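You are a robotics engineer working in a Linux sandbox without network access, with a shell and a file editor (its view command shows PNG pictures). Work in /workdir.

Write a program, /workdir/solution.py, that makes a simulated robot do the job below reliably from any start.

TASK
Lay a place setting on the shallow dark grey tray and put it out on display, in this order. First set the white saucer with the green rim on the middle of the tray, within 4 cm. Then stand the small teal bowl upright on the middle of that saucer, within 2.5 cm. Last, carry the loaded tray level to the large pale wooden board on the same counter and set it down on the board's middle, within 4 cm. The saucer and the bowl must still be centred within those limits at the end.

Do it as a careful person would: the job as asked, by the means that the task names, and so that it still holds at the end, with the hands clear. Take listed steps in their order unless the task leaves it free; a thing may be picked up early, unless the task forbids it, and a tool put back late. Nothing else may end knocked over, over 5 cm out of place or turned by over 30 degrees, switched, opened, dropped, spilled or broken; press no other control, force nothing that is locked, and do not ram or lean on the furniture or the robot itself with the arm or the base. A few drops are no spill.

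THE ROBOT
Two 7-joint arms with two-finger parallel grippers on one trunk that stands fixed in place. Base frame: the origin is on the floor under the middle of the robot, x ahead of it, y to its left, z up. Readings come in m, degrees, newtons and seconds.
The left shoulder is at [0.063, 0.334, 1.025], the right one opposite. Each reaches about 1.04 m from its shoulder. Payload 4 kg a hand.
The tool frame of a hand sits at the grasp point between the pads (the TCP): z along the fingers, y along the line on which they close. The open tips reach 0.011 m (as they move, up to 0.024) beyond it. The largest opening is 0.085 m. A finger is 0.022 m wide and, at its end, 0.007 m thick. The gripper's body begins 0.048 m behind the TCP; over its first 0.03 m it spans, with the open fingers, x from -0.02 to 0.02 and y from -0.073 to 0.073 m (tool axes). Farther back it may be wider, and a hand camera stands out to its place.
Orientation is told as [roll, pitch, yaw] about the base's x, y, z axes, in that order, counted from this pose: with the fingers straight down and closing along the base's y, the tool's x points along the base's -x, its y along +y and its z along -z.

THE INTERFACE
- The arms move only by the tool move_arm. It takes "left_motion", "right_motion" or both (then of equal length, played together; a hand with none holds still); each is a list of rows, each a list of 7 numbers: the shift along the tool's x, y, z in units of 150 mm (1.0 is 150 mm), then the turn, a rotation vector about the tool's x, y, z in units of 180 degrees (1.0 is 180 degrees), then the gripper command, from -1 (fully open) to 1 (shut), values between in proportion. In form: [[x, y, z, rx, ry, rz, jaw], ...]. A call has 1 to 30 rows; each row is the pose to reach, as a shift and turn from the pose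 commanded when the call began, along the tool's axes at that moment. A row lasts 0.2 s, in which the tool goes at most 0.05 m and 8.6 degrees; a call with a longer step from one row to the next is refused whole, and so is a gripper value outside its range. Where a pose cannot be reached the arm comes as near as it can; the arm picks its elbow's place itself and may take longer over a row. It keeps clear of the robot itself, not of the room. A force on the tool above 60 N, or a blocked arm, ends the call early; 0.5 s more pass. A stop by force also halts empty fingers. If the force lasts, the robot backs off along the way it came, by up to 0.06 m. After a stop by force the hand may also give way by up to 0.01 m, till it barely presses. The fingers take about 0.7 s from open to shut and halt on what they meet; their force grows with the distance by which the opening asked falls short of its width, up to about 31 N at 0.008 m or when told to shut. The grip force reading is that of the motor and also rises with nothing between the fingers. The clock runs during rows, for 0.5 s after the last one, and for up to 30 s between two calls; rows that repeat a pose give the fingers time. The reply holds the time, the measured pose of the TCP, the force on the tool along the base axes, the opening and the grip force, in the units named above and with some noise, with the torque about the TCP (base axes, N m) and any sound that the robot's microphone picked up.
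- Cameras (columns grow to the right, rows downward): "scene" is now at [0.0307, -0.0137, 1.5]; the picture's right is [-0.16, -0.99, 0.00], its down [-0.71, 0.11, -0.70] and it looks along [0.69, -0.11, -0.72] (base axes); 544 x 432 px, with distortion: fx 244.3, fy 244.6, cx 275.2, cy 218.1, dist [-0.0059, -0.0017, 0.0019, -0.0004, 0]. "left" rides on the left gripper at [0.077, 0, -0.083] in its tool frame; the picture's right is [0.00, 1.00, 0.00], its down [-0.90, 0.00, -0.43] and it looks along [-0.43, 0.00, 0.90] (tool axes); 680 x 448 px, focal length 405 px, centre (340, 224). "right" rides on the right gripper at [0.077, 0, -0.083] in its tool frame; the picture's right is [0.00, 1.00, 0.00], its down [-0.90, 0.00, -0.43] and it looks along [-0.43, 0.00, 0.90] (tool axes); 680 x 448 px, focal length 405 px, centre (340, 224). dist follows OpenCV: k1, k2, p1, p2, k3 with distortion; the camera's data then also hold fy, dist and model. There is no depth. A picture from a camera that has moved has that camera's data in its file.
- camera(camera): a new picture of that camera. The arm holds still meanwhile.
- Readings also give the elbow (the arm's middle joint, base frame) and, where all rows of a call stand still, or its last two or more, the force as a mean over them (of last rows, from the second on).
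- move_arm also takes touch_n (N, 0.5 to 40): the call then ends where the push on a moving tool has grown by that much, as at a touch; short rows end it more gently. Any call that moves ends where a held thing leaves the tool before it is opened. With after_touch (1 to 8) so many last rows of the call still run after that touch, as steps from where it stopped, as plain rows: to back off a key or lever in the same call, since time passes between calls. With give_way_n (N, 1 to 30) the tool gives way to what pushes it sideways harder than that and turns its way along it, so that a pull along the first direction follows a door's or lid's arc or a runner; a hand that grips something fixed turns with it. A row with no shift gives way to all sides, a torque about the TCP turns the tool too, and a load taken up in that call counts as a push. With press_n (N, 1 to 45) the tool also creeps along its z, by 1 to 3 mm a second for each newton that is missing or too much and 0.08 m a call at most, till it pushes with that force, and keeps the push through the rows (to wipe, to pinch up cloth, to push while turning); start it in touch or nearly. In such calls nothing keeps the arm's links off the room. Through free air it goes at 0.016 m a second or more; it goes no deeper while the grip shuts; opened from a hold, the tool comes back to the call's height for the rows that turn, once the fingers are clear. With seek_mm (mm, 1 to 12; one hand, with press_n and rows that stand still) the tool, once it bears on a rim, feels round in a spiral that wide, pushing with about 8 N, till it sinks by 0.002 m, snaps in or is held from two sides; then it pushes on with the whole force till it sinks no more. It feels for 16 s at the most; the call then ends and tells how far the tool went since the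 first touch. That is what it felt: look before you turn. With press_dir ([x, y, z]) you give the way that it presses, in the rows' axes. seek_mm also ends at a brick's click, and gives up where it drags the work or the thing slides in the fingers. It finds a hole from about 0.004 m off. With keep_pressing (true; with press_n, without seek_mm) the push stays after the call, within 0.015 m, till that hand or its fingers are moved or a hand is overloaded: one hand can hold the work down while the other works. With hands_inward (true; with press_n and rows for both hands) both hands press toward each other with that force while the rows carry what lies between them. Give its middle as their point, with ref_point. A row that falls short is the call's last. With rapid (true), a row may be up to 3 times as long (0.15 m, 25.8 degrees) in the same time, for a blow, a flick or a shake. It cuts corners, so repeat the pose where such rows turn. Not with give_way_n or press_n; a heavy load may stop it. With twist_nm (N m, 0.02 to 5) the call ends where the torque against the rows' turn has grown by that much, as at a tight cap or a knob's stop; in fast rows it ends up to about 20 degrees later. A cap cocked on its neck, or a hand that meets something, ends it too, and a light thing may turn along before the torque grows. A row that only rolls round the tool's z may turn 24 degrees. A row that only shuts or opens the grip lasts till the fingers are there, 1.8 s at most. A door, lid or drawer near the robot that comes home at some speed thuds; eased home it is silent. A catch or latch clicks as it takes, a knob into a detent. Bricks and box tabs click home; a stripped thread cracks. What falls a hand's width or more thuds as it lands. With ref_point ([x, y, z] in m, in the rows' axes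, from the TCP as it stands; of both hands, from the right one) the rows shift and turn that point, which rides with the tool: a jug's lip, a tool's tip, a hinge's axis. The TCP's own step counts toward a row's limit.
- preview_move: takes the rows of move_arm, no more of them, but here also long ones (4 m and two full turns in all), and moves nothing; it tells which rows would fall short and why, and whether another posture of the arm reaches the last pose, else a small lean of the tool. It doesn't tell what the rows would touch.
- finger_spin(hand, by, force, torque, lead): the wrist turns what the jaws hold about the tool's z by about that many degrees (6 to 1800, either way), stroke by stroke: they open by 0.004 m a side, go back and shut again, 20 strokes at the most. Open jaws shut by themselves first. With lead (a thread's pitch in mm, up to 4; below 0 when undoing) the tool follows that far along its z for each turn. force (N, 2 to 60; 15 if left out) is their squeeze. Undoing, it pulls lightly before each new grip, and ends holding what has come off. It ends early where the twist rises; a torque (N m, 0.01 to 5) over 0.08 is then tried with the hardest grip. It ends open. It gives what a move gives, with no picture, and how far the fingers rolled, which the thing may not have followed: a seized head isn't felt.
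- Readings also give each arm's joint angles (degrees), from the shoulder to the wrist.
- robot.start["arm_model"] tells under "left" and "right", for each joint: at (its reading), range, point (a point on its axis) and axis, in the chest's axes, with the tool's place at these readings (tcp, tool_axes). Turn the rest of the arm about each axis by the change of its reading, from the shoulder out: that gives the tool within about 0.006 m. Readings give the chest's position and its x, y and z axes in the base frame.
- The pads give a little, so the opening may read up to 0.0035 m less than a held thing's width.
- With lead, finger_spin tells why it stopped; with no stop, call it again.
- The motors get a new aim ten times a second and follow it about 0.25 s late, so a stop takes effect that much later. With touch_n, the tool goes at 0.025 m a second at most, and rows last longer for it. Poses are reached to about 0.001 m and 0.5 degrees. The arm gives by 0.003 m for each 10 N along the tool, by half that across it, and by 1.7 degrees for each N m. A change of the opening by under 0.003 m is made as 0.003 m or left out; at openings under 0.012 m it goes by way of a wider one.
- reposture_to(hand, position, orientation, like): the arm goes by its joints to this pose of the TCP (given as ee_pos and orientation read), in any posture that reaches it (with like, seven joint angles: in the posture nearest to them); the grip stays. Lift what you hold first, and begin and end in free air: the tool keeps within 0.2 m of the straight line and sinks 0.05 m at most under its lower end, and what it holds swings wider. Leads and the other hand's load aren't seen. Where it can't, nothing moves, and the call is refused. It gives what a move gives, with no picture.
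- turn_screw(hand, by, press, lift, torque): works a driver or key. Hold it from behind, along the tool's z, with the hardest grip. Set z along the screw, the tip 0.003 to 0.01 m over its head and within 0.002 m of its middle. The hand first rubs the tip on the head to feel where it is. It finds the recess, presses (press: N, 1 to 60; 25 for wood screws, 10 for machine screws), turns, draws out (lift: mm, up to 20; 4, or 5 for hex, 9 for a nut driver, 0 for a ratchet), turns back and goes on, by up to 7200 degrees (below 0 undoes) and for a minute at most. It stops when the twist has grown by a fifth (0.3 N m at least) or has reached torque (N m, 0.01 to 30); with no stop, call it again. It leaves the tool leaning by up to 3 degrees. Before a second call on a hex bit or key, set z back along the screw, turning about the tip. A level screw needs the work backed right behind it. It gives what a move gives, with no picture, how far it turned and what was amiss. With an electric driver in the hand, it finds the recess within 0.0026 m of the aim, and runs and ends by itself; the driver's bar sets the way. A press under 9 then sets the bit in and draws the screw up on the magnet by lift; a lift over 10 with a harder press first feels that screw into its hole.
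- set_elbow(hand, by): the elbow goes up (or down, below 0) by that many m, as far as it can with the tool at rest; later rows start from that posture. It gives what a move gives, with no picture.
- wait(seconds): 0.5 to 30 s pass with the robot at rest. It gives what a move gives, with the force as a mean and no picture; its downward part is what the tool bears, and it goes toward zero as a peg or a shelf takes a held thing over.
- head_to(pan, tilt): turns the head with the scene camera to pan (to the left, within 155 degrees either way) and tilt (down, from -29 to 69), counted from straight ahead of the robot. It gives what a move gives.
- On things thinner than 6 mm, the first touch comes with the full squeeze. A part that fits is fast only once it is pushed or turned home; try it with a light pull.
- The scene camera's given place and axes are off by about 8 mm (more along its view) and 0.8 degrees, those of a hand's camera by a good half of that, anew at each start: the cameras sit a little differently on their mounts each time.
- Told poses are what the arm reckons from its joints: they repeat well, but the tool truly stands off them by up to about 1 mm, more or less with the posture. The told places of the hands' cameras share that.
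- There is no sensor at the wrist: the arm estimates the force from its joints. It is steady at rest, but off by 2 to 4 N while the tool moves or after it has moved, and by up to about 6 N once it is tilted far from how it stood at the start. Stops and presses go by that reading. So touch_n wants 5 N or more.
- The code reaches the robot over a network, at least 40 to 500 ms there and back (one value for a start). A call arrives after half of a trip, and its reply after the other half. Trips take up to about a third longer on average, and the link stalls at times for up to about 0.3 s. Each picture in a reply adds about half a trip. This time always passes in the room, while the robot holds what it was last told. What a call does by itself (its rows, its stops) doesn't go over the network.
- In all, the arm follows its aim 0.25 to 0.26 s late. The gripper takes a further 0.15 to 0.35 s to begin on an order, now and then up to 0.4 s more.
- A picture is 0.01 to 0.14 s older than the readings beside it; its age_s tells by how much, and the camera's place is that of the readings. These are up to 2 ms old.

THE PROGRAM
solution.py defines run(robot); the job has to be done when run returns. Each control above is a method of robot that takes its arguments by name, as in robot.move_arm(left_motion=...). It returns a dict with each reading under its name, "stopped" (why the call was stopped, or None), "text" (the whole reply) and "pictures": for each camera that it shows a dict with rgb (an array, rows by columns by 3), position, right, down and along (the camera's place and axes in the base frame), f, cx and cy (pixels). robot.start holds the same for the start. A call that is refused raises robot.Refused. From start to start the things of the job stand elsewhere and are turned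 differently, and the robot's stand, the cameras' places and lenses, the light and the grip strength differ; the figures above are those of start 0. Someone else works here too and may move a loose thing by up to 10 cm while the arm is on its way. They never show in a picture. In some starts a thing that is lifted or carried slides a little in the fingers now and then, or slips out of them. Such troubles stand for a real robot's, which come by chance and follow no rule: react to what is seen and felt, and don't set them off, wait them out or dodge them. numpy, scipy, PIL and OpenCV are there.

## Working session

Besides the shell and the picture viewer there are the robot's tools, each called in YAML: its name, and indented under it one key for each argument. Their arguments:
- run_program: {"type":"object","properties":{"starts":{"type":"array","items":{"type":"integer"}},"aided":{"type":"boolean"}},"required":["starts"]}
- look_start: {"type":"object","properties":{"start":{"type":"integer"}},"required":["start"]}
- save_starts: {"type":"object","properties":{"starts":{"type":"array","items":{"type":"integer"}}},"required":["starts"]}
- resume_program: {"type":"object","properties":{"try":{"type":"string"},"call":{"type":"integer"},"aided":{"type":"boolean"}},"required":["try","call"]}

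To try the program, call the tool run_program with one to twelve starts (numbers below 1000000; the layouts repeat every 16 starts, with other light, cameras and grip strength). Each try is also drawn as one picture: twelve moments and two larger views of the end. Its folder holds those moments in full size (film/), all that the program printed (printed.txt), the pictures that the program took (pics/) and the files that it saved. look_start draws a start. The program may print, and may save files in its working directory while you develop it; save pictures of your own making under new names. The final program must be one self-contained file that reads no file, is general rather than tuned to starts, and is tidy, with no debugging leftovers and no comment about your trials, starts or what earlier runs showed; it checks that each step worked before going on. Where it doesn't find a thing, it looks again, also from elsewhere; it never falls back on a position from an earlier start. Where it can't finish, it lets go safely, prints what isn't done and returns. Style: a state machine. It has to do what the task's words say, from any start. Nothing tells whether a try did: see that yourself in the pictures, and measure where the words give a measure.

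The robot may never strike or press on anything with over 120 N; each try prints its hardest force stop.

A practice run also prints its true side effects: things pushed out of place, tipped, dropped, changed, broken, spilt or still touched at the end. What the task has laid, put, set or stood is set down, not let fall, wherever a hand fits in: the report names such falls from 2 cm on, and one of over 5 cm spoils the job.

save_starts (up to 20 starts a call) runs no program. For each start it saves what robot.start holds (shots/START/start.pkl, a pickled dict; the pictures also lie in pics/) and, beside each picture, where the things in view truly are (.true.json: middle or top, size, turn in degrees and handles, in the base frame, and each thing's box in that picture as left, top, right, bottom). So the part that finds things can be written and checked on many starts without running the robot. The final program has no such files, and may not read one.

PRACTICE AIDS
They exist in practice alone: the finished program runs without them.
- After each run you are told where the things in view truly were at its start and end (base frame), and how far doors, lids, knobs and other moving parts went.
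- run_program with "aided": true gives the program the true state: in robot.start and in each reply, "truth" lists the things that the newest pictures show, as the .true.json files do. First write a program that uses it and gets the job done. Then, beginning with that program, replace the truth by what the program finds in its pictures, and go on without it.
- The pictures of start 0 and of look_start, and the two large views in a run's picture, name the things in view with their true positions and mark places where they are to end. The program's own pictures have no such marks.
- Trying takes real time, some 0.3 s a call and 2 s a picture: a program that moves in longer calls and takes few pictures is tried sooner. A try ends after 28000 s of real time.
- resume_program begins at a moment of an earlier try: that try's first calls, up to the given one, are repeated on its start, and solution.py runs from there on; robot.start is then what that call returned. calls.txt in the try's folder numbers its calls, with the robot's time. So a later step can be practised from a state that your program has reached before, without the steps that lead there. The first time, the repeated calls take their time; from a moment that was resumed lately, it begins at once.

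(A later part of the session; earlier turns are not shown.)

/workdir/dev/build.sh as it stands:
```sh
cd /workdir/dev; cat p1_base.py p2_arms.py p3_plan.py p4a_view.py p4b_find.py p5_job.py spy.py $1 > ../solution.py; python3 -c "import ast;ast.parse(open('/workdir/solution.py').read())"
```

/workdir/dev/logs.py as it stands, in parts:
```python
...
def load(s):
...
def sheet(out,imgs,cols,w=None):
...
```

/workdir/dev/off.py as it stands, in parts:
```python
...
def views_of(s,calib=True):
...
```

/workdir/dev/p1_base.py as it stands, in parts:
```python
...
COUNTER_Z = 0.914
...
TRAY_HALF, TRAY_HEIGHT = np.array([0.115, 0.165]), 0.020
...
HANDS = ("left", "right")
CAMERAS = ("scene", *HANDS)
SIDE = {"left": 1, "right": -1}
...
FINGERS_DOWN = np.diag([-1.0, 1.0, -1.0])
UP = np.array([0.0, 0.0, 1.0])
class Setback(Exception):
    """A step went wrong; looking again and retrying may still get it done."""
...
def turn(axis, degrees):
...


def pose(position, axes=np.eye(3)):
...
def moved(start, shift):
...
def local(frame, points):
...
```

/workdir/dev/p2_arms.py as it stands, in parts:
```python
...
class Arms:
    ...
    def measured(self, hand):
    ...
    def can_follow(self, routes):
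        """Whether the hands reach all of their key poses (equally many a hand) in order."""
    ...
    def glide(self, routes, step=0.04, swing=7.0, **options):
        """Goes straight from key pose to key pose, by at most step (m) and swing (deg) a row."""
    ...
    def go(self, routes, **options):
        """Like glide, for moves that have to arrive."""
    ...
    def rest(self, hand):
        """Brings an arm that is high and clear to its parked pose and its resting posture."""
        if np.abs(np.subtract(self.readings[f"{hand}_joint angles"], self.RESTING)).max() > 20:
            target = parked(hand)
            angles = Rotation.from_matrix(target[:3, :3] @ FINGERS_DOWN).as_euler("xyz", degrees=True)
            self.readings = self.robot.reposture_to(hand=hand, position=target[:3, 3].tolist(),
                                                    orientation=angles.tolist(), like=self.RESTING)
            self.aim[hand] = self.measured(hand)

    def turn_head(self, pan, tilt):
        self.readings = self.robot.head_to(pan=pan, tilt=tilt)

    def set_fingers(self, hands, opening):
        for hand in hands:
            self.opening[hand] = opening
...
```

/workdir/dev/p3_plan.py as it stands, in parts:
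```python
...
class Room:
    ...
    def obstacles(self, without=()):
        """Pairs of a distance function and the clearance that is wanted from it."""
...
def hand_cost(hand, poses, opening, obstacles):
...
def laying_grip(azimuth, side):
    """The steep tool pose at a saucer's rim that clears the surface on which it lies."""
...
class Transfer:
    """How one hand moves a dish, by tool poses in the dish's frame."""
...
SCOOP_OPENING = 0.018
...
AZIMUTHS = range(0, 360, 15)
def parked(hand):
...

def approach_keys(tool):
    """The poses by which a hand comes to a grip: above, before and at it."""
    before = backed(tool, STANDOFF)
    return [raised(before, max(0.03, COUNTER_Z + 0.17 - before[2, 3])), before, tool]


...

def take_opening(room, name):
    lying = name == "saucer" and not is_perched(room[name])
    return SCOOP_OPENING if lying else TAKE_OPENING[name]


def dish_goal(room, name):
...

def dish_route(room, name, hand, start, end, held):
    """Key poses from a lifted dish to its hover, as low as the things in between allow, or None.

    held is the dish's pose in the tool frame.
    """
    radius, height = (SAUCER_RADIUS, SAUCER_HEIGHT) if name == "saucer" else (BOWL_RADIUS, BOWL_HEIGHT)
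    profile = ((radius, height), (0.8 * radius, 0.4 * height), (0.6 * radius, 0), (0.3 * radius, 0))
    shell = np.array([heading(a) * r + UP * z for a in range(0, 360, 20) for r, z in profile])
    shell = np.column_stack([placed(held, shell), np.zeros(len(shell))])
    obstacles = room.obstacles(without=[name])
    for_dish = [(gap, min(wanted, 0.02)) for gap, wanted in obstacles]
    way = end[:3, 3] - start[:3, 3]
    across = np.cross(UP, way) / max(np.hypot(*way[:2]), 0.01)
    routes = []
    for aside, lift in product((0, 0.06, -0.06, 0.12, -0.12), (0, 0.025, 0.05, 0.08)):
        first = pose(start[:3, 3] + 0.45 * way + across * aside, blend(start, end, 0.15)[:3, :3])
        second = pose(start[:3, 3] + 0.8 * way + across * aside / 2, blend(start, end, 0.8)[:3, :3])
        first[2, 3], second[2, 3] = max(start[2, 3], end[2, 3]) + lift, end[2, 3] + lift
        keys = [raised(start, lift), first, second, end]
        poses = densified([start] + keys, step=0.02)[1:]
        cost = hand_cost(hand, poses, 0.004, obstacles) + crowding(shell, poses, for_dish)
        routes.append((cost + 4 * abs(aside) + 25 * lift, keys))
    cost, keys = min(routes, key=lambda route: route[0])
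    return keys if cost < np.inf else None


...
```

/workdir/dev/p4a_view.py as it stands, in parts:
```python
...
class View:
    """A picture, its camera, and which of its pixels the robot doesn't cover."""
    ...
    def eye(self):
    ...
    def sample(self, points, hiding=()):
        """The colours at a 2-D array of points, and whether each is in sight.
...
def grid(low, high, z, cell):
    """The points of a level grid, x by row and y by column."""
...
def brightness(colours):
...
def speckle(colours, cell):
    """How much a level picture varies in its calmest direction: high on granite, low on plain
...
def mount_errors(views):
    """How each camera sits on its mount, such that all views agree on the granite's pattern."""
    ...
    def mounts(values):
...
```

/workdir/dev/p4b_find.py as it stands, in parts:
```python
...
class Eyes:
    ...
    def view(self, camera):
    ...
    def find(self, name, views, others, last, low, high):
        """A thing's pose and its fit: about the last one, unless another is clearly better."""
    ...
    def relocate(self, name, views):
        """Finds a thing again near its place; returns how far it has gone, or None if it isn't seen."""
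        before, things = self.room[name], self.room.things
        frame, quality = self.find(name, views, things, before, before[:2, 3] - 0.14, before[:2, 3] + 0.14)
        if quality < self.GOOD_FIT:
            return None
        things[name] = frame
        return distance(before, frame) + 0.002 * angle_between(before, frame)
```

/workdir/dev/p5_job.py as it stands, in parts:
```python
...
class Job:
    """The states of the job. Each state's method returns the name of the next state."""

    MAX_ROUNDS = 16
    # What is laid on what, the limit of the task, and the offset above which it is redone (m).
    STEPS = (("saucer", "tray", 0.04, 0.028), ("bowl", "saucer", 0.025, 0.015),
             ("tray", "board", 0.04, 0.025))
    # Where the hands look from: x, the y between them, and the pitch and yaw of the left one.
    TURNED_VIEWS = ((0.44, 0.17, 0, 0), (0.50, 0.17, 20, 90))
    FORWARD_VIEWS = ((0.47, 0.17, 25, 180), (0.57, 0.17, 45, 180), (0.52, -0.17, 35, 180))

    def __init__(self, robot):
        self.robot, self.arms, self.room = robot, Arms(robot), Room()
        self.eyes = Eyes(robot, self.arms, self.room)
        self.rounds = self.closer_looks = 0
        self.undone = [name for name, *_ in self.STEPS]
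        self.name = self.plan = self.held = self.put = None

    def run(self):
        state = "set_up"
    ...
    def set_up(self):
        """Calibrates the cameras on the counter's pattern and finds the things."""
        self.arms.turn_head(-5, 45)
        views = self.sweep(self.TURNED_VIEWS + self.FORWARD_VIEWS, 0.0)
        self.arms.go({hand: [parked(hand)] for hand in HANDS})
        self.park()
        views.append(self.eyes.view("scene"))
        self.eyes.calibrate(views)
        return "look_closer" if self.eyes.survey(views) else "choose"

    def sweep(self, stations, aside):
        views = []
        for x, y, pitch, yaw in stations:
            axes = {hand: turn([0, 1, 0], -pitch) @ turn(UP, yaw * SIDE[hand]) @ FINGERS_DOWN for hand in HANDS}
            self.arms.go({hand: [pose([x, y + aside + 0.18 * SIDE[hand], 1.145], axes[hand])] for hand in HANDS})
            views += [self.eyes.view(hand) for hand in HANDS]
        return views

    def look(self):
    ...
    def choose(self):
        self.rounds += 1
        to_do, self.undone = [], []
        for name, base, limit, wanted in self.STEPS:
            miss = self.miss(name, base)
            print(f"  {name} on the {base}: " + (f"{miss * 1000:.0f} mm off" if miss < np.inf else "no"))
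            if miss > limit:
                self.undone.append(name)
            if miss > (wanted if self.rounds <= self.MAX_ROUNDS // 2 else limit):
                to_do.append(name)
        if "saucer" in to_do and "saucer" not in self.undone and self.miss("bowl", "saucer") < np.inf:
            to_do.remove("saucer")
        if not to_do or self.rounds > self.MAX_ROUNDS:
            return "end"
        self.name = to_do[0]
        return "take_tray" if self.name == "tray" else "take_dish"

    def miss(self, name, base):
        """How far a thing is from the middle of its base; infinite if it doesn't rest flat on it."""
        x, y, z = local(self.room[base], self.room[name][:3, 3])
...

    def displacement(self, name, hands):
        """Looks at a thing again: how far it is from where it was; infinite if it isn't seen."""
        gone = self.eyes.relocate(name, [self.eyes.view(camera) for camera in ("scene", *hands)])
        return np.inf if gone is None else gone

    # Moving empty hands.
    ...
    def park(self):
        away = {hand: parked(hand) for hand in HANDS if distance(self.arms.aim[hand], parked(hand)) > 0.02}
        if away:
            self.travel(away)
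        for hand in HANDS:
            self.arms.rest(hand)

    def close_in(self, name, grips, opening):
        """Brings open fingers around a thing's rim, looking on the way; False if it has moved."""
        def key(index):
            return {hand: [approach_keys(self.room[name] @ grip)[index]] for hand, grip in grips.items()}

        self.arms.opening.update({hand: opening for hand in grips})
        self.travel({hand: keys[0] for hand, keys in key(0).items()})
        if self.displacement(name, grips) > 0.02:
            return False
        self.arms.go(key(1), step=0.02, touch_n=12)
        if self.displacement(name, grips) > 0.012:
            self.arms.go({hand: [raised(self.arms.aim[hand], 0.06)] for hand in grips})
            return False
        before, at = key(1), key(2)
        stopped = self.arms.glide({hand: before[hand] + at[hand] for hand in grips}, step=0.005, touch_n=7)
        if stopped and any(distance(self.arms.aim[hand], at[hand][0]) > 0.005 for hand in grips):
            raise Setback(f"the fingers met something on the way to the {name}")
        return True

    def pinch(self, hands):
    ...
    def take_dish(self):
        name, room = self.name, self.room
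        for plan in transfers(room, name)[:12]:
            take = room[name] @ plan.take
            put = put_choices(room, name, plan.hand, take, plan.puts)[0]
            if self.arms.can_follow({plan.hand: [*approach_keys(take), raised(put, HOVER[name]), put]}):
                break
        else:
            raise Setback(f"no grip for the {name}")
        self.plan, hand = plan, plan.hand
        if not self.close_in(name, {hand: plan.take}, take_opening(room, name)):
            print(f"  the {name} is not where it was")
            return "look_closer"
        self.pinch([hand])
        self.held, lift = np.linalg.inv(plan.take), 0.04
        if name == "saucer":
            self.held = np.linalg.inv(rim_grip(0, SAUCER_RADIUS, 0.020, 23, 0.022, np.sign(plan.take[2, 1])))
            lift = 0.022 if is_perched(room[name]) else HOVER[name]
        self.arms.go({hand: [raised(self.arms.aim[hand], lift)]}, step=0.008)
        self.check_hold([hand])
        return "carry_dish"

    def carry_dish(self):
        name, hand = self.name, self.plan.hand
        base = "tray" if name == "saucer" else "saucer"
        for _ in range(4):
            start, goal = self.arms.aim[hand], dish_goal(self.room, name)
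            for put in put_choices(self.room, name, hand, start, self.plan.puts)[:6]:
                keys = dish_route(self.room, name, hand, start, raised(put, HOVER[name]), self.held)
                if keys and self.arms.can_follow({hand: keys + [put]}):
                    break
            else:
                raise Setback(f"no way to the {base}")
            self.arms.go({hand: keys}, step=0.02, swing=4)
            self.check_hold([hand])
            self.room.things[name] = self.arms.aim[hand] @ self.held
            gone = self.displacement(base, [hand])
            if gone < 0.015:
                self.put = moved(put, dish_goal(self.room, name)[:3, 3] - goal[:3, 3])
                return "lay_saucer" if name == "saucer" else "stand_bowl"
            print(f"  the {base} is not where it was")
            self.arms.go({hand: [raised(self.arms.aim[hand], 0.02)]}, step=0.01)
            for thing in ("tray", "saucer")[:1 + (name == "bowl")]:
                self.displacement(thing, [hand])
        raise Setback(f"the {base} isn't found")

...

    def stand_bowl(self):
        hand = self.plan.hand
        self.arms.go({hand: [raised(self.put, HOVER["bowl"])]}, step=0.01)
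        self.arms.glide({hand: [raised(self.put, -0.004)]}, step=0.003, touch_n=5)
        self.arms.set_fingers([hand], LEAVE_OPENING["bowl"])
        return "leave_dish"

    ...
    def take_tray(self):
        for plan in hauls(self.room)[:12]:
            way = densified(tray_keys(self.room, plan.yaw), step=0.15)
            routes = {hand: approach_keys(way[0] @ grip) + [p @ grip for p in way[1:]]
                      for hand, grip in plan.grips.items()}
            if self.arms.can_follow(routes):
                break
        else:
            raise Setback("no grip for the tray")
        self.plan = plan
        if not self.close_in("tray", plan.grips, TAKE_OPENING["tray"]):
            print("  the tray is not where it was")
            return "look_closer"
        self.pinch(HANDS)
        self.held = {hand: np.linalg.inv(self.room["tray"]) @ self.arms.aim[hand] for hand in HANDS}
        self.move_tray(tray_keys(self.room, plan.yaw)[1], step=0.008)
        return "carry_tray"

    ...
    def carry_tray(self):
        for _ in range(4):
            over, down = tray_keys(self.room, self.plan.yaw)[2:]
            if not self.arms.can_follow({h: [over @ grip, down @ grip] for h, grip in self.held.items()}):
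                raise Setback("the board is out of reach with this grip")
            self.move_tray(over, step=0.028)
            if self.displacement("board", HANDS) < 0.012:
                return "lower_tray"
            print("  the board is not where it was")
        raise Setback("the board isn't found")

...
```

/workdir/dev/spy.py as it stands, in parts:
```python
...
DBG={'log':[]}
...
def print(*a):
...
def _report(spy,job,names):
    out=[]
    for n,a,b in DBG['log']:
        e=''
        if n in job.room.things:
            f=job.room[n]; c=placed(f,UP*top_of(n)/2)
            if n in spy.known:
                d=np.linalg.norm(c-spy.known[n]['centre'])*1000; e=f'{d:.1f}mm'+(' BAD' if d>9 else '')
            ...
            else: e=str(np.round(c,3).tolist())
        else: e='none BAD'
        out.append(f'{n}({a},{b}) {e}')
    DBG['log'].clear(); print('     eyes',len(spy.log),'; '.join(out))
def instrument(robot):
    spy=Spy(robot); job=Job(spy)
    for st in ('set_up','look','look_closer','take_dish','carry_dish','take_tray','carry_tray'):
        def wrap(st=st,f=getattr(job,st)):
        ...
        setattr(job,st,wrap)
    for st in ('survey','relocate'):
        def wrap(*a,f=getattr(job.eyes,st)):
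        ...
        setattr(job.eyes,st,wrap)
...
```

```bash
cd /workdir/dev; mkdir -p bak; cp p*.py spy.py bak/; python3 - <<'E'
import re
def sub(f,a,b):
    s=open(f).read(); assert s.count(a)==1,(f,a,s.count(a)); open(f,'w').write(s.replace(a,b))
for f in ('p4a_view.py','p4b_find.py'):
    s=open(f).read(); open(f,'w').write(''.join(l for l in s.splitlines(True) if 'DBG' not in l))
sub('p2_arms.py','''        """Brings an arm that is high and clear to its parked pose and its resting posture."""
        if np.abs(np.subtract(self.readings[f"{hand}_joint angles"], self.RESTING)).max() > 20:
            target = parked(hand)
            angles = Rotation.from_matrix(target[:3, :3] @ FINGERS_DOWN).as_euler("xyz", degrees=True)
            self.readings = self.robot.reposture_to(hand=hand, position=target[:3, 3].tolist(),
                                                    orientation=angles.tolist(), like=self.RESTING)
            self.aim[hand] = self.measured(hand)
''','''        """Brings an arm that is high and clear to its parked pose and its resting posture."""
        target = parked(hand)
        angles = Rotation.from_matrix(target[:3, :3] @ FINGERS_DOWN).as_euler("xyz", degrees=True)
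        for _ in range(2):
            if np.abs(np.subtract(self.readings[f"{hand}_joint angles"], self.RESTING)).max() < 20:
                return
            try:
                self.readings = self.robot.reposture_to(hand=hand, position=target[:3, 3].tolist(),
                                                        orientation=angles.tolist(), like=self.RESTING)
                self.aim[hand] = self.measured(hand)
            except self.robot.Refused:
                self.glide({hand: [target]})
''')
sub('p5_job.py','''    TURNED_VIEWS = ((0.44, 0.17, 0, 0), (0.50, 0.17, 20, 90))
    FORWARD_VIEWS = ((0.47, 0.17, 25, 180), (0.57, 0.17, 45, 180), (0.52, -0.17, 35, 180))
''','''    FORWARD_VIEWS = ((0.47, 0.17, 25, 180), (0.57, 0.17, 45, 180), (0.52, -0.17, 35, 180))
    TURNED_VIEWS = ((0.50, 0.17, 20, 90), (0.44, 0.17, 0, 20))
''')
sub('p5_job.py','''        views = self.sweep(self.TURNED_VIEWS + self.FORWARD_VIEWS, 0.0)
        self.arms.go({hand: [parked(hand)] for hand in HANDS})
        self.park()
        views.append(self.eyes.view("scene"))
''','''        for hand in HANDS:
            self.arms.rest(hand)
        views = [self.eyes.view("scene"), *self.sweep(self.FORWARD_VIEWS + self.TURNED_VIEWS, 0.0)]
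        for hand in HANDS:
            self.arms.rest(hand)
''')
sub('p5_job.py','''        views = []
        for x, y, pitch, yaw in stations:
            axes = {hand: turn([0, 1, 0], -pitch) @ turn(UP, yaw * SIDE[hand]) @ FINGERS_DOWN for hand in HANDS}
            self.arms.go({hand: [pose([x, y + aside + 0.18 * SIDE[hand], 1.145], axes[hand])] for hand in HANDS})
            views += [self.eyes.view(hand) for hand in HANDS]
        return views
''','''        """Pictures from both hands at each station, or from as near to it as they come."""
        views = []
        for x, y, pitch, yaw in stations:
            self.arms.glide({hand: [lookout(hand, x, y + aside, pitch, yaw)] for hand in HANDS})
            if self.arms.readings["stopped"]:
                raise Setback(self.arms.readings["stopped"])
            views += [self.eyes.view(hand) for hand in HANDS]
        return views
''')
sub('p3_plan.py','''def approach_keys(tool):''','''def lookout(hand, x, y, pitch, yaw):
    """Where a hand looks from, beside the other one and above all things; y lies between the two."""
    axes = turn([0, 1, 0], -pitch) @ turn(UP, yaw * SIDE[hand]) @ FINGERS_DOWN
    return pose([x, y + 0.18 * SIDE[hand], 1.145], axes)


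def approach_keys(tool):''')
sub('p3_plan.py','''def dish_route(room''','''def slides(room):
    """Ways to draw a saucer that lies on the tray to its middle: cost, hand and grip, best first."""
    shift = dish_goal(room, "saucer")[:3, 3] - room["saucer"][:3, 3]
    before, after, found = room.obstacles(without=["saucer"]), room.obstacles(["saucer", "bowl"]), []
    for hand, side, azimuth in product(HANDS, (1, -1), AZIMUTHS):
        grip = laying_grip(azimuth, side)
        tool = room["saucer"] @ grip
        cost = (hand_cost(hand, approach_keys(tool), SCOOP_OPENING, before)
                + hand_cost(hand, approach_keys(moved(tool, shift)), SCOOP_OPENING, after))
        if cost < np.inf:
            found.append(Transfer(hand, grip, [grip], cost))
    return sorted(found, key=lambda plan: plan.cost)


def dish_route(room''')
sub('p3_plan.py','''middle: cost, hand and grip, best first."""
    shift = dish_goal(room, "saucer")[:3, 3] - room["saucer"][:3, 3]
    before, after, found = room.obstacles(without=["saucer"]), room.obstacles(["saucer", "bowl"]), []
''','''middle, best first."""
    shift, found = dish_goal(room, "saucer")[:3, 3] - room["saucer"][:3, 3], []
    before, after = room.obstacles(without=["saucer"]), room.obstacles(without=["saucer", "bowl"])
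''')
sub('p5_job.py','''        if "saucer" in to_do and "saucer" not in self.undone and self.miss("bowl", "saucer") < np.inf:
            to_do.remove("saucer")
        if not to_do or self.rounds > self.MAX_ROUNDS:
            return "end"
        self.name = to_do[0]
        return "take_tray" if self.name == "tray" else "take_dish"
''','''        if not to_do or self.rounds > self.MAX_ROUNDS:
            return "end"
        self.name = to_do[0]
        if self.name == "saucer" and is_within(self.room["saucer"], self.room["tray"]):
            return "slide_saucer"
        return "take_tray" if self.name == "tray" else "take_dish"
''')
sub('p3_plan.py','''def take_opening(room''','''def is_within(saucer, tray):
    """Whether the saucer's foot is inside the tray's walls."""
    return np.all(np.abs(local(tray, saucer[:3, 3])) < [*(TRAY_HALF - 0.045), 0.02])


def take_opening(room''')
sub('p5_job.py','''    def stand_bowl(self):''','''    def slide_saucer(self):
        """Draws a saucer that lies on the tray to its middle, along with what stands on it."""
        room = self.room
        for plan in slides(room)[:12]:
            if self.arms.can_follow({plan.hand: approach_keys(room["saucer"] @ plan.take)}):
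                break
        else:
            raise Setback("no grip for the saucer")
        self.plan, hand = plan, plan.hand
        if not self.close_in("saucer", {hand: plan.take}, SCOOP_OPENING):
            return "look_closer"
        self.pinch([hand])
        shift = dish_goal(room, "saucer")[:3, 3] - room["saucer"][:3, 3]
        self.arms.glide({hand: [moved(self.arms.aim[hand], shift * [1, 1, 0])]}, step=0.004, touch_n=12)
        self.arms.set_fingers([hand], SCOOP_OPENING)
        return "leave_dish"

    def stand_bowl(self):''')
sub('p5_job.py','''            print(f"  the {name} is not where it was")
            return "look_closer"
        self.pinch([hand])''','''            return "look_closer"
        self.pinch([hand])''')
sub('p5_job.py','''            print("  the tray is not where it was")
''','')
sub('p5_job.py','''            print(f"  the {base} is not where it was")
''','')
sub('p5_job.py','''            print("  the board is not where it was")
''','')
sub('p5_job.py','''    def displacement(self, name, hands):
        """Looks at a thing again: how far it is from where it was; infinite if it isn't seen."""
        gone = self.eyes.relocate(name, [self.eyes.view(camera) for camera in ("scene", *hands)])
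        return np.inf if gone is None else gone
''','''    def has_stayed(self, name, hands, tolerance):
        """Looks at a thing again and tells whether it is seen within tolerance of where it was."""
        gone = self.eyes.relocate(name, [self.eyes.view(camera) for camera in ("scene", *hands)])
        if gone > tolerance:
            print(f"  the {name} is not where it was")
        return gone <= tolerance
''')
sub('p5_job.py','if self.displacement(name, grips) > 0.02:','if not self.has_stayed(name, grips, 0.02):')
sub('p5_job.py','if self.displacement(name, grips) > 0.012:','if not self.has_stayed(name, grips, 0.012):')
sub('p5_job.py','''            gone = self.displacement(base, [hand])
            if gone < 0.015:''','''            if self.has_stayed(base, [hand], 0.015):''')
sub('p5_job.py','self.displacement(thing, [hand])','self.has_stayed(thing, [hand], 0.015)')
sub('p5_job.py','if self.displacement("board", HANDS) < 0.012:','if self.has_stayed("board", HANDS, 0.012):')
sub('p4b_find.py','''how far it has gone, or None if it isn't seen."""''','''how far it has gone, infinite if it isn't seen."""''')
sub('p4b_find.py','''        if quality < self.GOOD_FIT:
            return None
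''','''        if quality < self.GOOD_FIT:
            return np.inf
''')
# spy
sub('spy.py',"""    for st in ('survey','relocate'):""","""    def find(name,*a,f=job.eyes.find):
        r=f(name,*a); DBG['log'].append([name,'',round(r[1],2)]); return r
    job.eyes.find=find
    for st in ('survey','relocate'):""")
sub('spy.py',"'take_dish',","'take_dish','slide_saucer',")
sub('spy.py',"f'{n}({a},{b}) {e}'","f'{n}({b}) {e}'")
E
cat > x2.py <<'E'

def experiment(spy,job):
    def stop():
        print('cpu front',round(job.room.front,3), 'BAD' if len(job.room.things)<5 else ''); job.undone=[]; return 'end'
    job.choose=stop
E
sh build.sh x2.py; grep -n "displacement\|DBG" p*.py
```

```text
(no output)
```

run_program:
  starts: [19,21,22,23,24,25,26,27]
  aided: true

```text
start 19: the program ran to its end; ended at 52 s after 21 calls; force stops 0; side effects: none; picture: runs/016_start19/film.png
truly, at the start (base frame, m): saucer middle [0.47, 0.3, 0.999], turned -90.0 degrees; cookie sheet middle [0.604, 0.036, 0.924], turned -70.0 degrees; dip bowl middle [0.736, 0.426, 0.94], turned 32.0 degrees; spare shelf board middle [0.575, -0.343, 0.929], turned -93.0 degrees; scoop cup middle [0.47, 0.3, 0.952], turned -90.0 degrees
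truly, at the end (base frame, m): saucer middle [0.47, 0.3, 0.999], turned -90.0 degrees; cookie sheet middle [0.604, 0.036, 0.924], turned -70.0 degrees; dip bowl middle [0.736, 0.426, 0.94], turned 32.0 degrees; spare shelf board middle [0.575, -0.343, 0.929], turned -93.0 degrees; scoop cup middle [0.47, 0.3, 0.952], turned -90.0 degrees; slow cooker lid middle [0.665, 0.815, 1.152], turned -90.0 degrees
truly, parts that move: cutlery stack top drawer slides from 0 (shut) to 410 (open) mm: 0 at the start, 0 to 0 on the way, 0 at the end; end cabinet drawer slides from 0 (shut) to 410 (open) mm: 0 at the start, 0 to 0 on the way, 0 at the end
cpu front 0.352 
done
cpu 13.9

start 21: the program ran to its end; ended at 55 s after 21 calls; force stops 0; side effects: none; picture: runs/016_start21/film.png
truly, at the start (base frame, m): saucer middle [0.42, 0.35, 0.999], turned -90.0 degrees; cookie sheet middle [0.682, 0.038, 0.924], turned 11.0 degrees; dip bowl middle [0.639, 0.375, 0.94], turned 100.0 degrees; spare shelf board middle [0.455, -0.416, 0.929], turned -172.0 degrees; scoop cup middle [0.42, 0.35, 0.952], turned -90.0 degrees; cutlery stack top drawer middle [0.522, 0.484, 0.759], slid to 0.0 (shut 0.0, open 0.41); end cabinet drawer middle [0.516, -0.206, 0.757], slid to 0.0 (shut 0.0, open 0.41)
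truly, at the end (base frame, m): saucer middle [0.42, 0.35, 0.999], turned -90.0 degrees; cookie sheet middle [0.682, 0.038, 0.924], turned 11.0 degrees; dip bowl middle [0.639, 0.375, 0.94], turned 100.0 degrees; spare shelf board middle [0.455, -0.416, 0.929], turned -172.0 degrees; scoop cup middle [0.42, 0.35, 0.952], turned -90.0 degrees; slow cooker lid middle [0.615, 0.865, 1.152], turned -90.0 degrees
truly, parts that move: cutlery stack top drawer slides from 0 (shut) to 410 (open) mm: 0 at the start, 0 to 0 on the way, 0 at the end; end cabinet drawer slides from 0 (shut) to 410 (open) mm: 0 at the start, 0 to 0 on the way, 0 at the end; erase button slides from 0 (shut) to 2 (open) mm: -0 at the start, -0 to -0 on the way, -0 at the end; play button slides from 0 (shut) to 2 (open) mm: -0 at the start, -0 to -0 on the way, -0 at the end
cpu front 0.308 
done
cpu 13.1

start 22: the program ran to its end; ended at 48 s after 21 calls; force stops 0; side effects: none; picture: runs/016_start22/film.png
truly, at the start (base frame, m): saucer middle [0.47, 0.35, 0.999], turned -90.0 degrees; cookie sheet middle [0.49, 0.087, 0.924], turned 90.0 degrees; dip bowl middle [0.735, 0.449, 0.94], turned -7.0 degrees; spare shelf board middle [0.597, -0.292, 0.929], turned -102.0 degrees; scoop cup middle [0.47, 0.35, 0.952], turned -90.0 degrees
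truly, at the end (base frame, m): saucer middle [0.47, 0.35, 0.999], turned -90.0 degrees; cookie sheet middle [0.49, 0.087, 0.924], turned 90.0 degrees; dip bowl middle [0.735, 0.449, 0.94], turned -7.0 degrees; spare shelf board middle [0.597, -0.292, 0.929], turned -102.0 degrees; scoop cup middle [0.47, 0.35, 0.952], turned -90.0 degrees
truly, parts that move: cutlery stack top drawer slides from 0 (shut) to 410 (open) mm: 0 at the start, 0 to 0 on the way, 0 at the end; end cabinet drawer slides from 0 (shut) to 410 (open) mm: 0 at the start, 0 to 0 on the way, 0 at the end; erase button slides from 0 (shut) to 2 (open) mm: -0 at the start, -0 to -0 on the way, -0 at the end; play button slides from 0 (shut) to 2 (open) mm: -0 at the start, -0 to -0 on the way, -0 at the end
cpu front 0.352 
done
cpu 14.5

start 23: the program ran to its end; ended at 49 s after 21 calls; force stops 0; side effects: none; picture: runs/016_start23/film.png
truly, at the start (base frame, m): saucer middle [0.42, 0.3, 0.999], turned -90.0 degrees; cookie sheet middle [0.517, 0.038, 0.924], turned -76.0 degrees; dip bowl middle [0.592, 0.302, 0.94], turned -17.0 degrees; spare shelf board middle [0.561, -0.334, 0.929], turned -84.0 degrees; scoop cup middle [0.42, 0.3, 0.952], turned -90.0 degrees
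truly, at the end (base frame, m): saucer middle [0.42, 0.3, 0.999], turned -90.0 degrees; cookie sheet middle [0.517, 0.038, 0.924], turned -76.0 degrees; dip bowl middle [0.592, 0.302, 0.94], turned -17.0 degrees; spare shelf board middle [0.561, -0.334, 0.929], turned -84.0 degrees; scoop cup middle [0.42, 0.3, 0.952], turned -90.0 degrees; stoneware crock middle [0.615, 0.815, 1.033], turned -87.0 degrees; slow cooker middle [0.61, 0.815, 1.003], turned -87.0 degrees
truly, parts that move: cutlery stack top drawer slides from 0 (shut) to 410 (open) mm: 0 at the start, 0 to 0 on the way, 0 at the end; end cabinet drawer slides from 0 (shut) to 410 (open) mm: 0 at the start, 0 to 0 on the way, 0 at the end; erase button slides from 0 (shut) to 2 (open) mm: -0 at the start, -0 to -0 on the way, -0 at the end; play button slides from 0 (shut) to 2 (open) mm: -0 at the start, -0 to -0 on the way, -0 at the end
cpu front 0.3 
done
cpu 13.7

start 24: the program ran to its end; ended at 45 s after 21 calls; force stops 0; side effects: none; picture: runs/016_start24/film.png
truly, at the start (base frame, m): saucer middle [0.47, 0.3, 0.999], turned -90.0 degrees; cookie sheet middle [0.489, 0.039, 0.924], turned 98.0 degrees; dip bowl middle [0.706, 0.327, 0.94], turned -117.0 degrees; spare shelf board middle [0.58, -0.35, 0.929], turned -90.0 degrees; scoop cup middle [0.47, 0.3, 0.952], turned -90.0 degrees
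truly, at the end (base frame, m): saucer middle [0.47, 0.3, 0.999], turned -90.0 degrees; cookie sheet middle [0.489, 0.039, 0.924], turned 98.0 degrees; dip bowl middle [0.706, 0.327, 0.94], turned -117.0 degrees; spare shelf board middle [0.58, -0.35, 0.929], turned -90.0 degrees; scoop cup middle [0.47, 0.3, 0.952], turned -90.0 degrees; slow cooker lid middle [0.665, 0.815, 1.152], turned -90.0 degrees
truly, parts that move: cutlery stack top drawer slides from 0 (shut) to 410 (open) mm: 0 at the start, 0 to 0 on the way, 0 at the end; end cabinet drawer slides from 0 (shut) to 410 (open) mm: 0 at the start, 0 to 0 on the way, 0 at the end
cpu front 0.316 
done
cpu 13.7

start 25: the program ran to its end; ended at 51 s after 21 calls; force stops 0; side effects: none; picture: runs/016_start25/film.png
truly, at the start (base frame, m): saucer middle [0.52, 0.3, 0.999], turned -90.0 degrees; cookie sheet middle [0.661, 0.064, 0.924], turned -104.0 degrees; dip bowl middle [0.654, 0.338, 0.94], turned -132.0 degrees; spare shelf board middle [0.653, -0.372, 0.929], turned -88.0 degrees; slow cooker off button middle [0.555, 0.785, 0.998], slid to -0.0 (shut 0.0, open 0.002)
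truly, at the end (base frame, m): saucer middle [0.52, 0.3, 0.999], turned -90.0 degrees; cookie sheet middle [0.661, 0.064, 0.924], turned -104.0 degrees; dip bowl middle [0.654, 0.338, 0.94], turned -132.0 degrees; spare shelf board middle [0.653, -0.372, 0.929], turned -88.0 degrees; scoop cup middle [0.52, 0.3, 0.952], turned -90.0 degrees
truly, parts that move: slow cooker off button slides from 0 (shut) to 2 (open) mm: -0 at the start, -0 to -0 on the way, -0 at the end; cutlery stack top drawer slides from 0 (shut) to 410 (open) mm: 0 at the start, 0 to 0 on the way, 0 at the end; end cabinet drawer slides from 0 (shut) to 410 (open) mm: 0 at the start, 0 to 0 on the way, 0 at the end
cpu front 0.4 
done
cpu 13.4

start 26: the program ran to its end; ended at 45 s after 21 calls; force stops 0; side effects: none; picture: runs/016_start26/film.png
truly, at the start (base frame, m): saucer middle [0.52, 0.25, 0.999], turned -90.0 degrees; cookie sheet middle [0.582, -0.032, 0.924], turned 96.0 degrees; dip bowl middle [0.736, 0.468, 0.94], turned -149.0 degrees; spare shelf board middle [0.672, -0.42, 0.929], turned -1.0 degrees; slow cooker off button middle [0.555, 0.734, 0.998], slid to -0.0 (shut 0.0, open 0.002); slow cooker mode button middle [0.553, 0.778, 0.998], slid to -0.0 (shut 0.0, open 0.002); scoop cup middle [0.52, 0.25, 0.952], turned -90.0 degrees
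truly, at the end (base frame, m): saucer middle [0.52, 0.25, 0.999], turned -90.0 degrees; cookie sheet middle [0.582, -0.032, 0.924], turned 96.0 degrees; dip bowl middle [0.736, 0.468, 0.94], turned -149.0 degrees; spare shelf board middle [0.672, -0.42, 0.929], turned -1.0 degrees; slow cooker lid middle [0.715, 0.765, 1.152], turned -90.0 degrees
truly, parts that move: slow cooker off button slides from 0 (shut) to 2 (open) mm: -0 at the start, -0 to -0 on the way, -0 at the end; slow cooker mode button slides from 0 (shut) to 2 (open) mm: -0 at the start, -0 to -0 on the way, -0 at the end; cutlery stack top drawer slides from 0 (shut) to 410 (open) mm: 0 at the start, 0 to 0 on the way, 0 at the end; end cabinet drawer slides from 0 (shut) to 410 (open) mm: 0 at the start, 0 to 0 on the way, 0 at the end
cpu front 0.4 
done
cpu 14.6

start 27: the program ran to its end; ended at 52 s after 21 calls; force stops 0; side effects: none; picture: runs/016_start27/film.png
truly, at the start (base frame, m): saucer middle [0.47, 0.25, 0.999], turned -90.0 degrees; cookie sheet middle [0.667, 0.059, 0.924], turned -179.0 degrees; dip bowl middle [0.665, 0.363, 0.94], turned 109.0 degrees; spare shelf board middle [0.58, -0.4, 0.929], turned -90.0 degrees; scoop cup middle [0.47, 0.25, 0.952], turned -90.0 degrees
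truly, at the end (base frame, m): saucer middle [0.47, 0.25, 0.999], turned -90.0 degrees; cookie sheet middle [0.667, 0.059, 0.924], turned -179.0 degrees; dip bowl middle [0.665, 0.363, 0.94], turned 109.0 degrees; spare shelf board middle [0.58, -0.4, 0.929], turned -90.0 degrees; slow cooker lid middle [0.665, 0.765, 1.152], turned -90.0 degrees; scoop cup middle [0.47, 0.25, 0.952], turned -90.0 degrees; stoneware crock middle [0.665, 0.765, 1.033], turned -87.0 degrees; slow cooker middle [0.66, 0.765, 1.003], turned -87.0 degrees
truly, parts that move: cutlery stack top drawer slides from 0 (shut) to 410 (open) mm: 0 at the start, 0 to 0 on the way, 0 at the end; end cabinet drawer slides from 0 (shut) to 410 (open) mm: 0 at the start, 0 to 0 on the way, 0 at the end
cpu front 0.352 
done
cpu 13.9
```

```bash
cd /workdir; for s in 19 21 22 23 24 25 26 27; do grep eyes runs/016_start$s/trace.txt; done; cut -c1-200 runs/016_start23/trace.txt; cat dev/off.py dev/logs.py dev/plantest.py
```

```text
     eyes 11 board(0.69) 1.4mm/0.0d; tray(0.71) 1.0mm/0.0d; saucer(0.85) 1.0mm; bowl(0.75) 1.5mm
     eyes 11 board(0.79) 1.0mm/0.3d; tray(0.76) 1.0mm/-0.7d; saucer(0.86) 0.8mm; bowl(0.87) 0.5mm
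     eyes 11 board(0.8) 0.0mm/-0.0d; tray(0.78) 1.0mm/-0.0d; saucer(0.86) 0.2mm; bowl(0.86) 1.7mm
     eyes 11 board(0.73) 1.8mm/0.5d; tray(0.71) 1.4mm/0.4d; saucer(0.89) 1.4mm; bowl(0.9) 2.3mm
     eyes 11 board(0.75) 1.0mm/0.0d; tray(0.77) 1.0mm/-0.3d; saucer(0.87) 1.0mm; bowl(0.85) 1.1mm
     eyes 11 board(0.74) 2.0mm/0.0d; tray(0.72) 1.0mm/-0.0d; saucer(0.84) 1.4mm; bowl(0.86) 1.2mm
     eyes 11 board(0.7) 2.5mm/0.3d; tray(0.76) 2.2mm/0.6d; saucer(0.85) 1.0mm; bowl(0.78) 2.3mm
     eyes 11 board(0.75) 2.2mm/0.0d; tray(0.73) 1.4mm/0.7d; saucer(0.87) 0.2mm; bowl(0.88) 2.3mm
   0.0 s  set_up
     # 1 head_to  saucer[0.42, 0.3, 0.999]y-90t0 tray[0.517, 0.038, 0.924]y-76t0 bowl[0.592, 0.302, 0.94]y-17t0 board[0.561, -0.334, 0.929]y-84t0 cup[0.42, 0.3, 0.952]y-90t0
     # 2 l [0.3404, 0.5601, 1.2201] Fz1.3 g0.0853 q[0, -21, 33, 98, 4, 66, 14]   
     # 3 r [0.3401, -0.5602, 1.2196] Fz3.2 g0.0853 q[0, -21, 33, 98, 4, 66, 14]   
     # 5 l [0.4694, 0.3496, 1.1448] Fz0.9 g0.0853 q[10, -5, 12, 99, 0, 61, 3] | r [0.4702, -0.0092, 1.1471] Fz1.7 g0.0853 q[23, 19, -38, 74, 34, 78, -62]   
     # 8 l [0.5695, 0.3493, 1.1459] Fz1.9 g0.0853 q[9, -2, 13, 107, -5, 30, 7] | r [0.5709, -0.0098, 1.1469] Fz0.6 g0.0853 q[26, 20, -30, 83, 53, 60, -72]   
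     # 11 l [0.5197, 0.0105, 1.1455] Fz1.0 g0.0853 q[39, 16, -14, 80, 34, 65, -61] | r [0.5204, -0.3493, 1.1465] Fz3.1 g0.0853 q[-14, -4, -9, 102, -5, 47, 7]   
     # 14 l [0.4996, 0.3497, 1.1457] Fz1.6 g0.0853 q[-5, 3, -2, 89, -1, 68, 94] | r [0.501, -0.0099, 1.1469] Fz1.2 g0.0853 q[23, 24, -35, 65, 30, 83, 35]   
     # 17 l [0.4394, 0.3494, 1.1451] Fz0.3 g0.0853 q[-8, 9, -6, 78, 1, 92, 162] | r [0.4407, -0.0101, 1.147] Fz1.2 g0.0853 q[18, 33, -50, 52, 26, 104, 103]   
     # 20 l [0.3405, 0.5598, 1.2203] Fz0.8 g0.0853 q[0, -21, 33, 98, 4, 66, 14]   
     # 21 r [0.3395, -0.5599, 1.2199] Fz1.4 g0.0853 q[-1, -21, 32, 98, 3, 66, 14]   
     eyes 11 board(0.73) 1.8mm/0.5d; tray(0.71) 1.4mm/0.4d; saucer(0.89) 1.4mm; bowl(0.9) 2.3mm
  48.9 s  choose
cpu front 0.3 
done
cpu 13.7
import sys,time; sys.path.insert(0,'/workdir/dev')
from logs import *
import os
DBG={"log":[]}
for f in ('p1_base','p2_arms','p3_plan','p4a_view','p4b_find'):
    p=f'/workdir/dev/{f}.py'
    if os.path.exists(p): exec(compile(open(p).read(),p,'exec'))
def true_pose(t,name):
    z=t['centre'][2]-{'saucer':.0102,'bowl':.0255,'tray':.010,'board':.015,'cup':.0375}[name]
    return level_pose(*t['centre'][:2],z,t['yaw'])
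def views_of(s,calib=True):
    L=load(s); mounts={c:np.eye(4) for c in ('scene','left','right')}
    V=[View(e['cam'],e['pic'],e['readings'],mounts) for e in L]
    if calib:
        f=f'/workdir/dev/cache/m{s}.pkl'
        if os.path.exists(f): mounts.update(pickle.load(open(f,'rb')))
        else:
            mounts.update(mount_errors([v for v,e in zip(V,L) if e['tag'].startswith('set_up') or (e['tag']=='start' and e['cam']!='scene')])); pickle.dump(mounts,open(f,'wb'))
    return L,V
import pickle,glob,cv2,numpy as np
def path(s):
    if isinstance(s,str): return f'/workdir/runs/{s}/log.pkl'
    return sorted(glob.glob(f'/workdir/runs/01[123]_start{s}/log.pkl'))[-1]
def load(s):
    L=pickle.load(open(path(s),'rb'))
    for e in L: e['pic']['rgb']=cv2.imdecode(e['pic']['rgb'],1)
    return L
def sheet(out,imgs,cols,w=None):
    w=w or imgs[0].shape[1]; ims=[cv2.resize(i,(w,int(i.shape[0]*w/i.shape[1])),interpolation=cv2.INTER_AREA) for i in imgs]
    ims=[np.dstack([i]*3) if i.ndim==2 else i for i in ims]
    h=max(i.shape[0] for i in ims); rows=(len(ims)+cols-1)//cols
    S=np.zeros((rows*h,cols*w,3),np.uint8)
    for k,i in enumerate(ims): S[k//cols*h:k//cols*h+i.shape[0],k%cols*w:(k%cols+1)*w]=i
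    cv2.imwrite(out,S[...,::-1])
def label(im,t):
    im=np.ascontiguousarray(im.copy()); cv2.putText(im,str(t),(5,22),0,0.7,(255,255,0),2); return im
import json,time,sys
exec(open('p1_base.py').read()+open('p3_plan.py').read())
np.set_printoptions(precision=2,suppress=True)
NM={'saucer':'saucer','cookie sheet':'tray','dip bowl':'bowl','spare shelf board':'board','scoop cup':'cup'}
def room_of(s):
    r=Room()
    for c in ['scene','left','right']:
        for t in json.load(open(f'../shots/{s}/pics/000_{c}.true.json'))['things']:
            if t['name'] in NM:
                n=NM[t['name']]; r.things[n]=level_pose(*t['centre'][:2],t['foot_top_z'][0],t['yaw'] if n in('tray','board') else 0)
    r.front=r['saucer'][0,3]-0.12
    return r
if __name__=='__main__':
  for s in range(16):
    r=room_of(s); t0=time.process_time()
    g=pose(r['tray'][:3,3]+UP*TRAY_FLOOR); P=saucer_transfers(r,g); p=P[0]
    a=r['saucer']@p.take; e=raised(g@p.put,0.06); k=dish_route(r,'saucer',p.hand,raised(a,0.02),e,np.linalg.inv(p.take))
    print(s,'S',p.hand,round(p.cost,1),p.take[:3,2],p.take[:3,0],p.put[:3,2],None if k is None else np.array([x[2,3] for x in k]))
    r.things['saucer']=g; g=raised(g,SAUCER_WELL); P=bowl_transfers(r,g); p=P[0]
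    a=r['bowl']@p.take; e=raised(g@p.put,0.03); k=dish_route(r,'bowl',p.hand,raised(a,0.04),e,np.linalg.inv(p.take))
    print('  B',p.hand,round(p.cost,1),p.take[:3,2],p.take[:3,0],p.put[:3,2],None if k is None else np.array([x[2,3] for x in k]))
    r.things['bowl']=g; t1=time.process_time(); P=hauls(r); p=P[0]
    print('  T',len(P),round(p.cost,1),'swing',round(p.yaw-yaw_of(r['tray'])),[(p.grips[h][:2,3],(r['tray']@p.grips[h])[:3,2]) for h in HANDS],round(t1-t0,1),round(time.process_time()-t1,1))
```

```bash
cd /workdir/dev; export OMP_NUM_THREADS=1 OPENBLAS_NUM_THREADS=1; cat > e8.py <<'E'
from off import *
np.set_printoptions(precision=2,suppress=True,linewidth=200)
L,V=views_of('016_start24',False); V[0].mounts.update(mount_errors(V))
cell=.004; points = grid((0.18, -0.3), (0.62, 0.6), COUNTER_Z, cell); granite=total=1e-6; ims=[]
for view in V[1:]:
    colours, seen = view.sample(points)
    grey = np.ptp(cv2.blur(colours, (5, 1)), axis=-1) < 45
    g=(seen & grey & (speckle(colours, cell) > 0.01)); granite += g.sum(1); total += seen.sum(1)
    ims+=[np.uint8(colours*seen[...,None])[::-1,::-1],np.uint8(g*255)[::-1,::-1]]
print(np.c_[points[:,0,0]*10,granite/total][20:60].T)
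sheet('/tmp/a.png',ims,4,450)
E
python3 e8.py
```

```text
[[2.6  2.64 2.68 2.72 2.76 2.8  2.84 2.88 2.92 2.96 3.   3.04 3.08 3.12 3.16 3.2  3.24 3.28 3.32 3.36 3.4  3.44 3.48 3.52 3.56 3.6  3.64 3.68 3.72 3.76 3.8  3.84 3.88 3.92 3.96 4.   4.04 4.08 4.12
  4.16]
 [1.   1.   1.   1.   0.   0.   0.   0.   0.   0.   0.   0.06 0.08 0.07 0.06 0.34 0.42 0.34 0.35 0.36 0.34 0.34 0.28 0.28 0.42 0.61 0.63 0.57 0.55 0.53 0.51 0.48 0.46 0.49 0.49 0.46 0.43 0.45 0.45
  0.46]]
```

View /tmp/a.png

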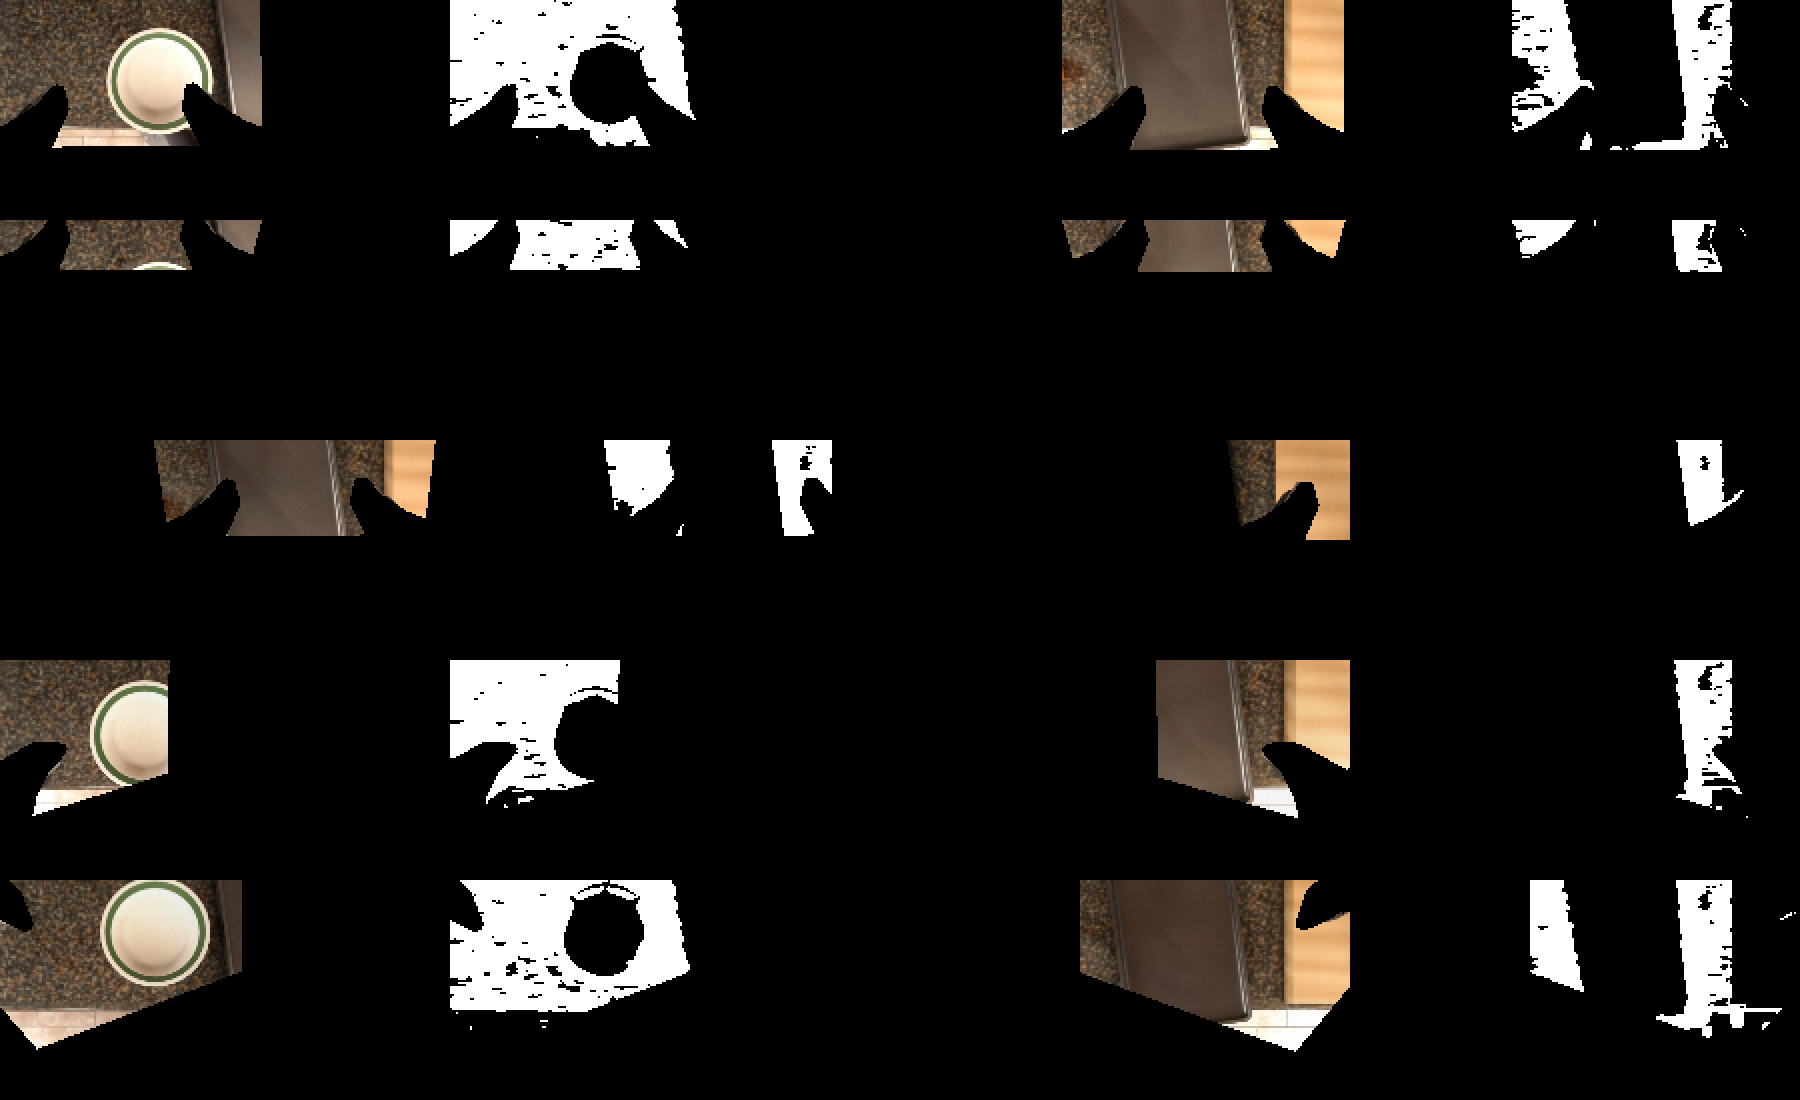

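```bash
cd /workdir/dev; export OMP_NUM_THREADS=1 OPENBLAS_NUM_THREADS=1; cat > e8.py <<'E'
from off import *
np.set_printoptions(precision=2,suppress=True,linewidth=200)
def cf(views, cell=0.002):
    points = grid((0.2, -0.3), (0.5, 0.6), COUNTER_Z, cell)
    votes = 0
    for view in views:
        colours, seen = view.sample(points)
        falling = -gaussian_filter1d(brightness(colours), 1.5, axis=0, order=1)
        granite_beyond = np.roll(seen & (speckle(colours, cell) > 0.005), -10, axis=0)
        votes += (np.clip(falling, -0.08, 0.08) * seen * granite_beyond).sum(1)
    k=votes.argmax(); o=np.where(abs(np.arange(len(votes))-k)>6,votes,0).max()
    return round(points[k, 0, 0],3),round(votes[k]),round(o)
import glob
for d in sorted(glob.glob('/workdir/runs/01[1-6]_start*/log.pkl')):
    n=d.split('/')[3]; L=load(n); L=[e for e in L if e['tag'].startswith('set_up')][:11]
    if len(L)<11 or not L[-1]['truth']: continue
    m={c:np.eye(4) for c in CAMERAS}; V=[View(e['cam'],e['pic'],e['readings'],m) for e in L]
    m.update(mount_errors(V))
    print(n,round(L[-1]['truth']['saucer']['centre'][0]-.12,3),'all',cf(V),'scene',cf([v for v in V if v.camera=='scene']),'hands',cf([v for v in V if v.camera!='scene']),flush=True)
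E
python3 e8.py
```

```text
014_start16 0.4 all (np.float64(0.414), 89, 29) scene (np.float64(0.41), 29, 27) hands (np.float64(0.414), 72, 32)
014_start18 0.35 all (np.float64(0.364), 80, 21) scene (np.float64(0.362), 28, 21) hands (np.float64(0.364), 55, 9)
015_start17 0.4 all (np.float64(0.412), 87, 33) scene (np.float64(0.318), 32, 31) hands (np.float64(0.414), 67, 23)Traceback (most recent call last):
  File "/workdir/dev/e8.py", line 19, in <module>
    print(n,round(L[-1]['truth']['saucer']['centre'][0]-.12,3),'all',cf(V),'scene',cf([v for v in V if v.camera=='scene']),'hands',cf([v for v in V if v.camera!='scene']),flush=True)
                                                                                   ~~^^^^^^^^^^^^^^^^^^^^^^^^^^^^^^^^^^^^^
  File "/workdir/dev/e8.py", line 11, in cf
    k=votes.argmax(); o=np.where(abs(np.arange(len(votes))-k)>6,votes,0).max()
      ^^^^^^^^^^^^
AttributeError: 'int' object has no attribute 'argmax'
```

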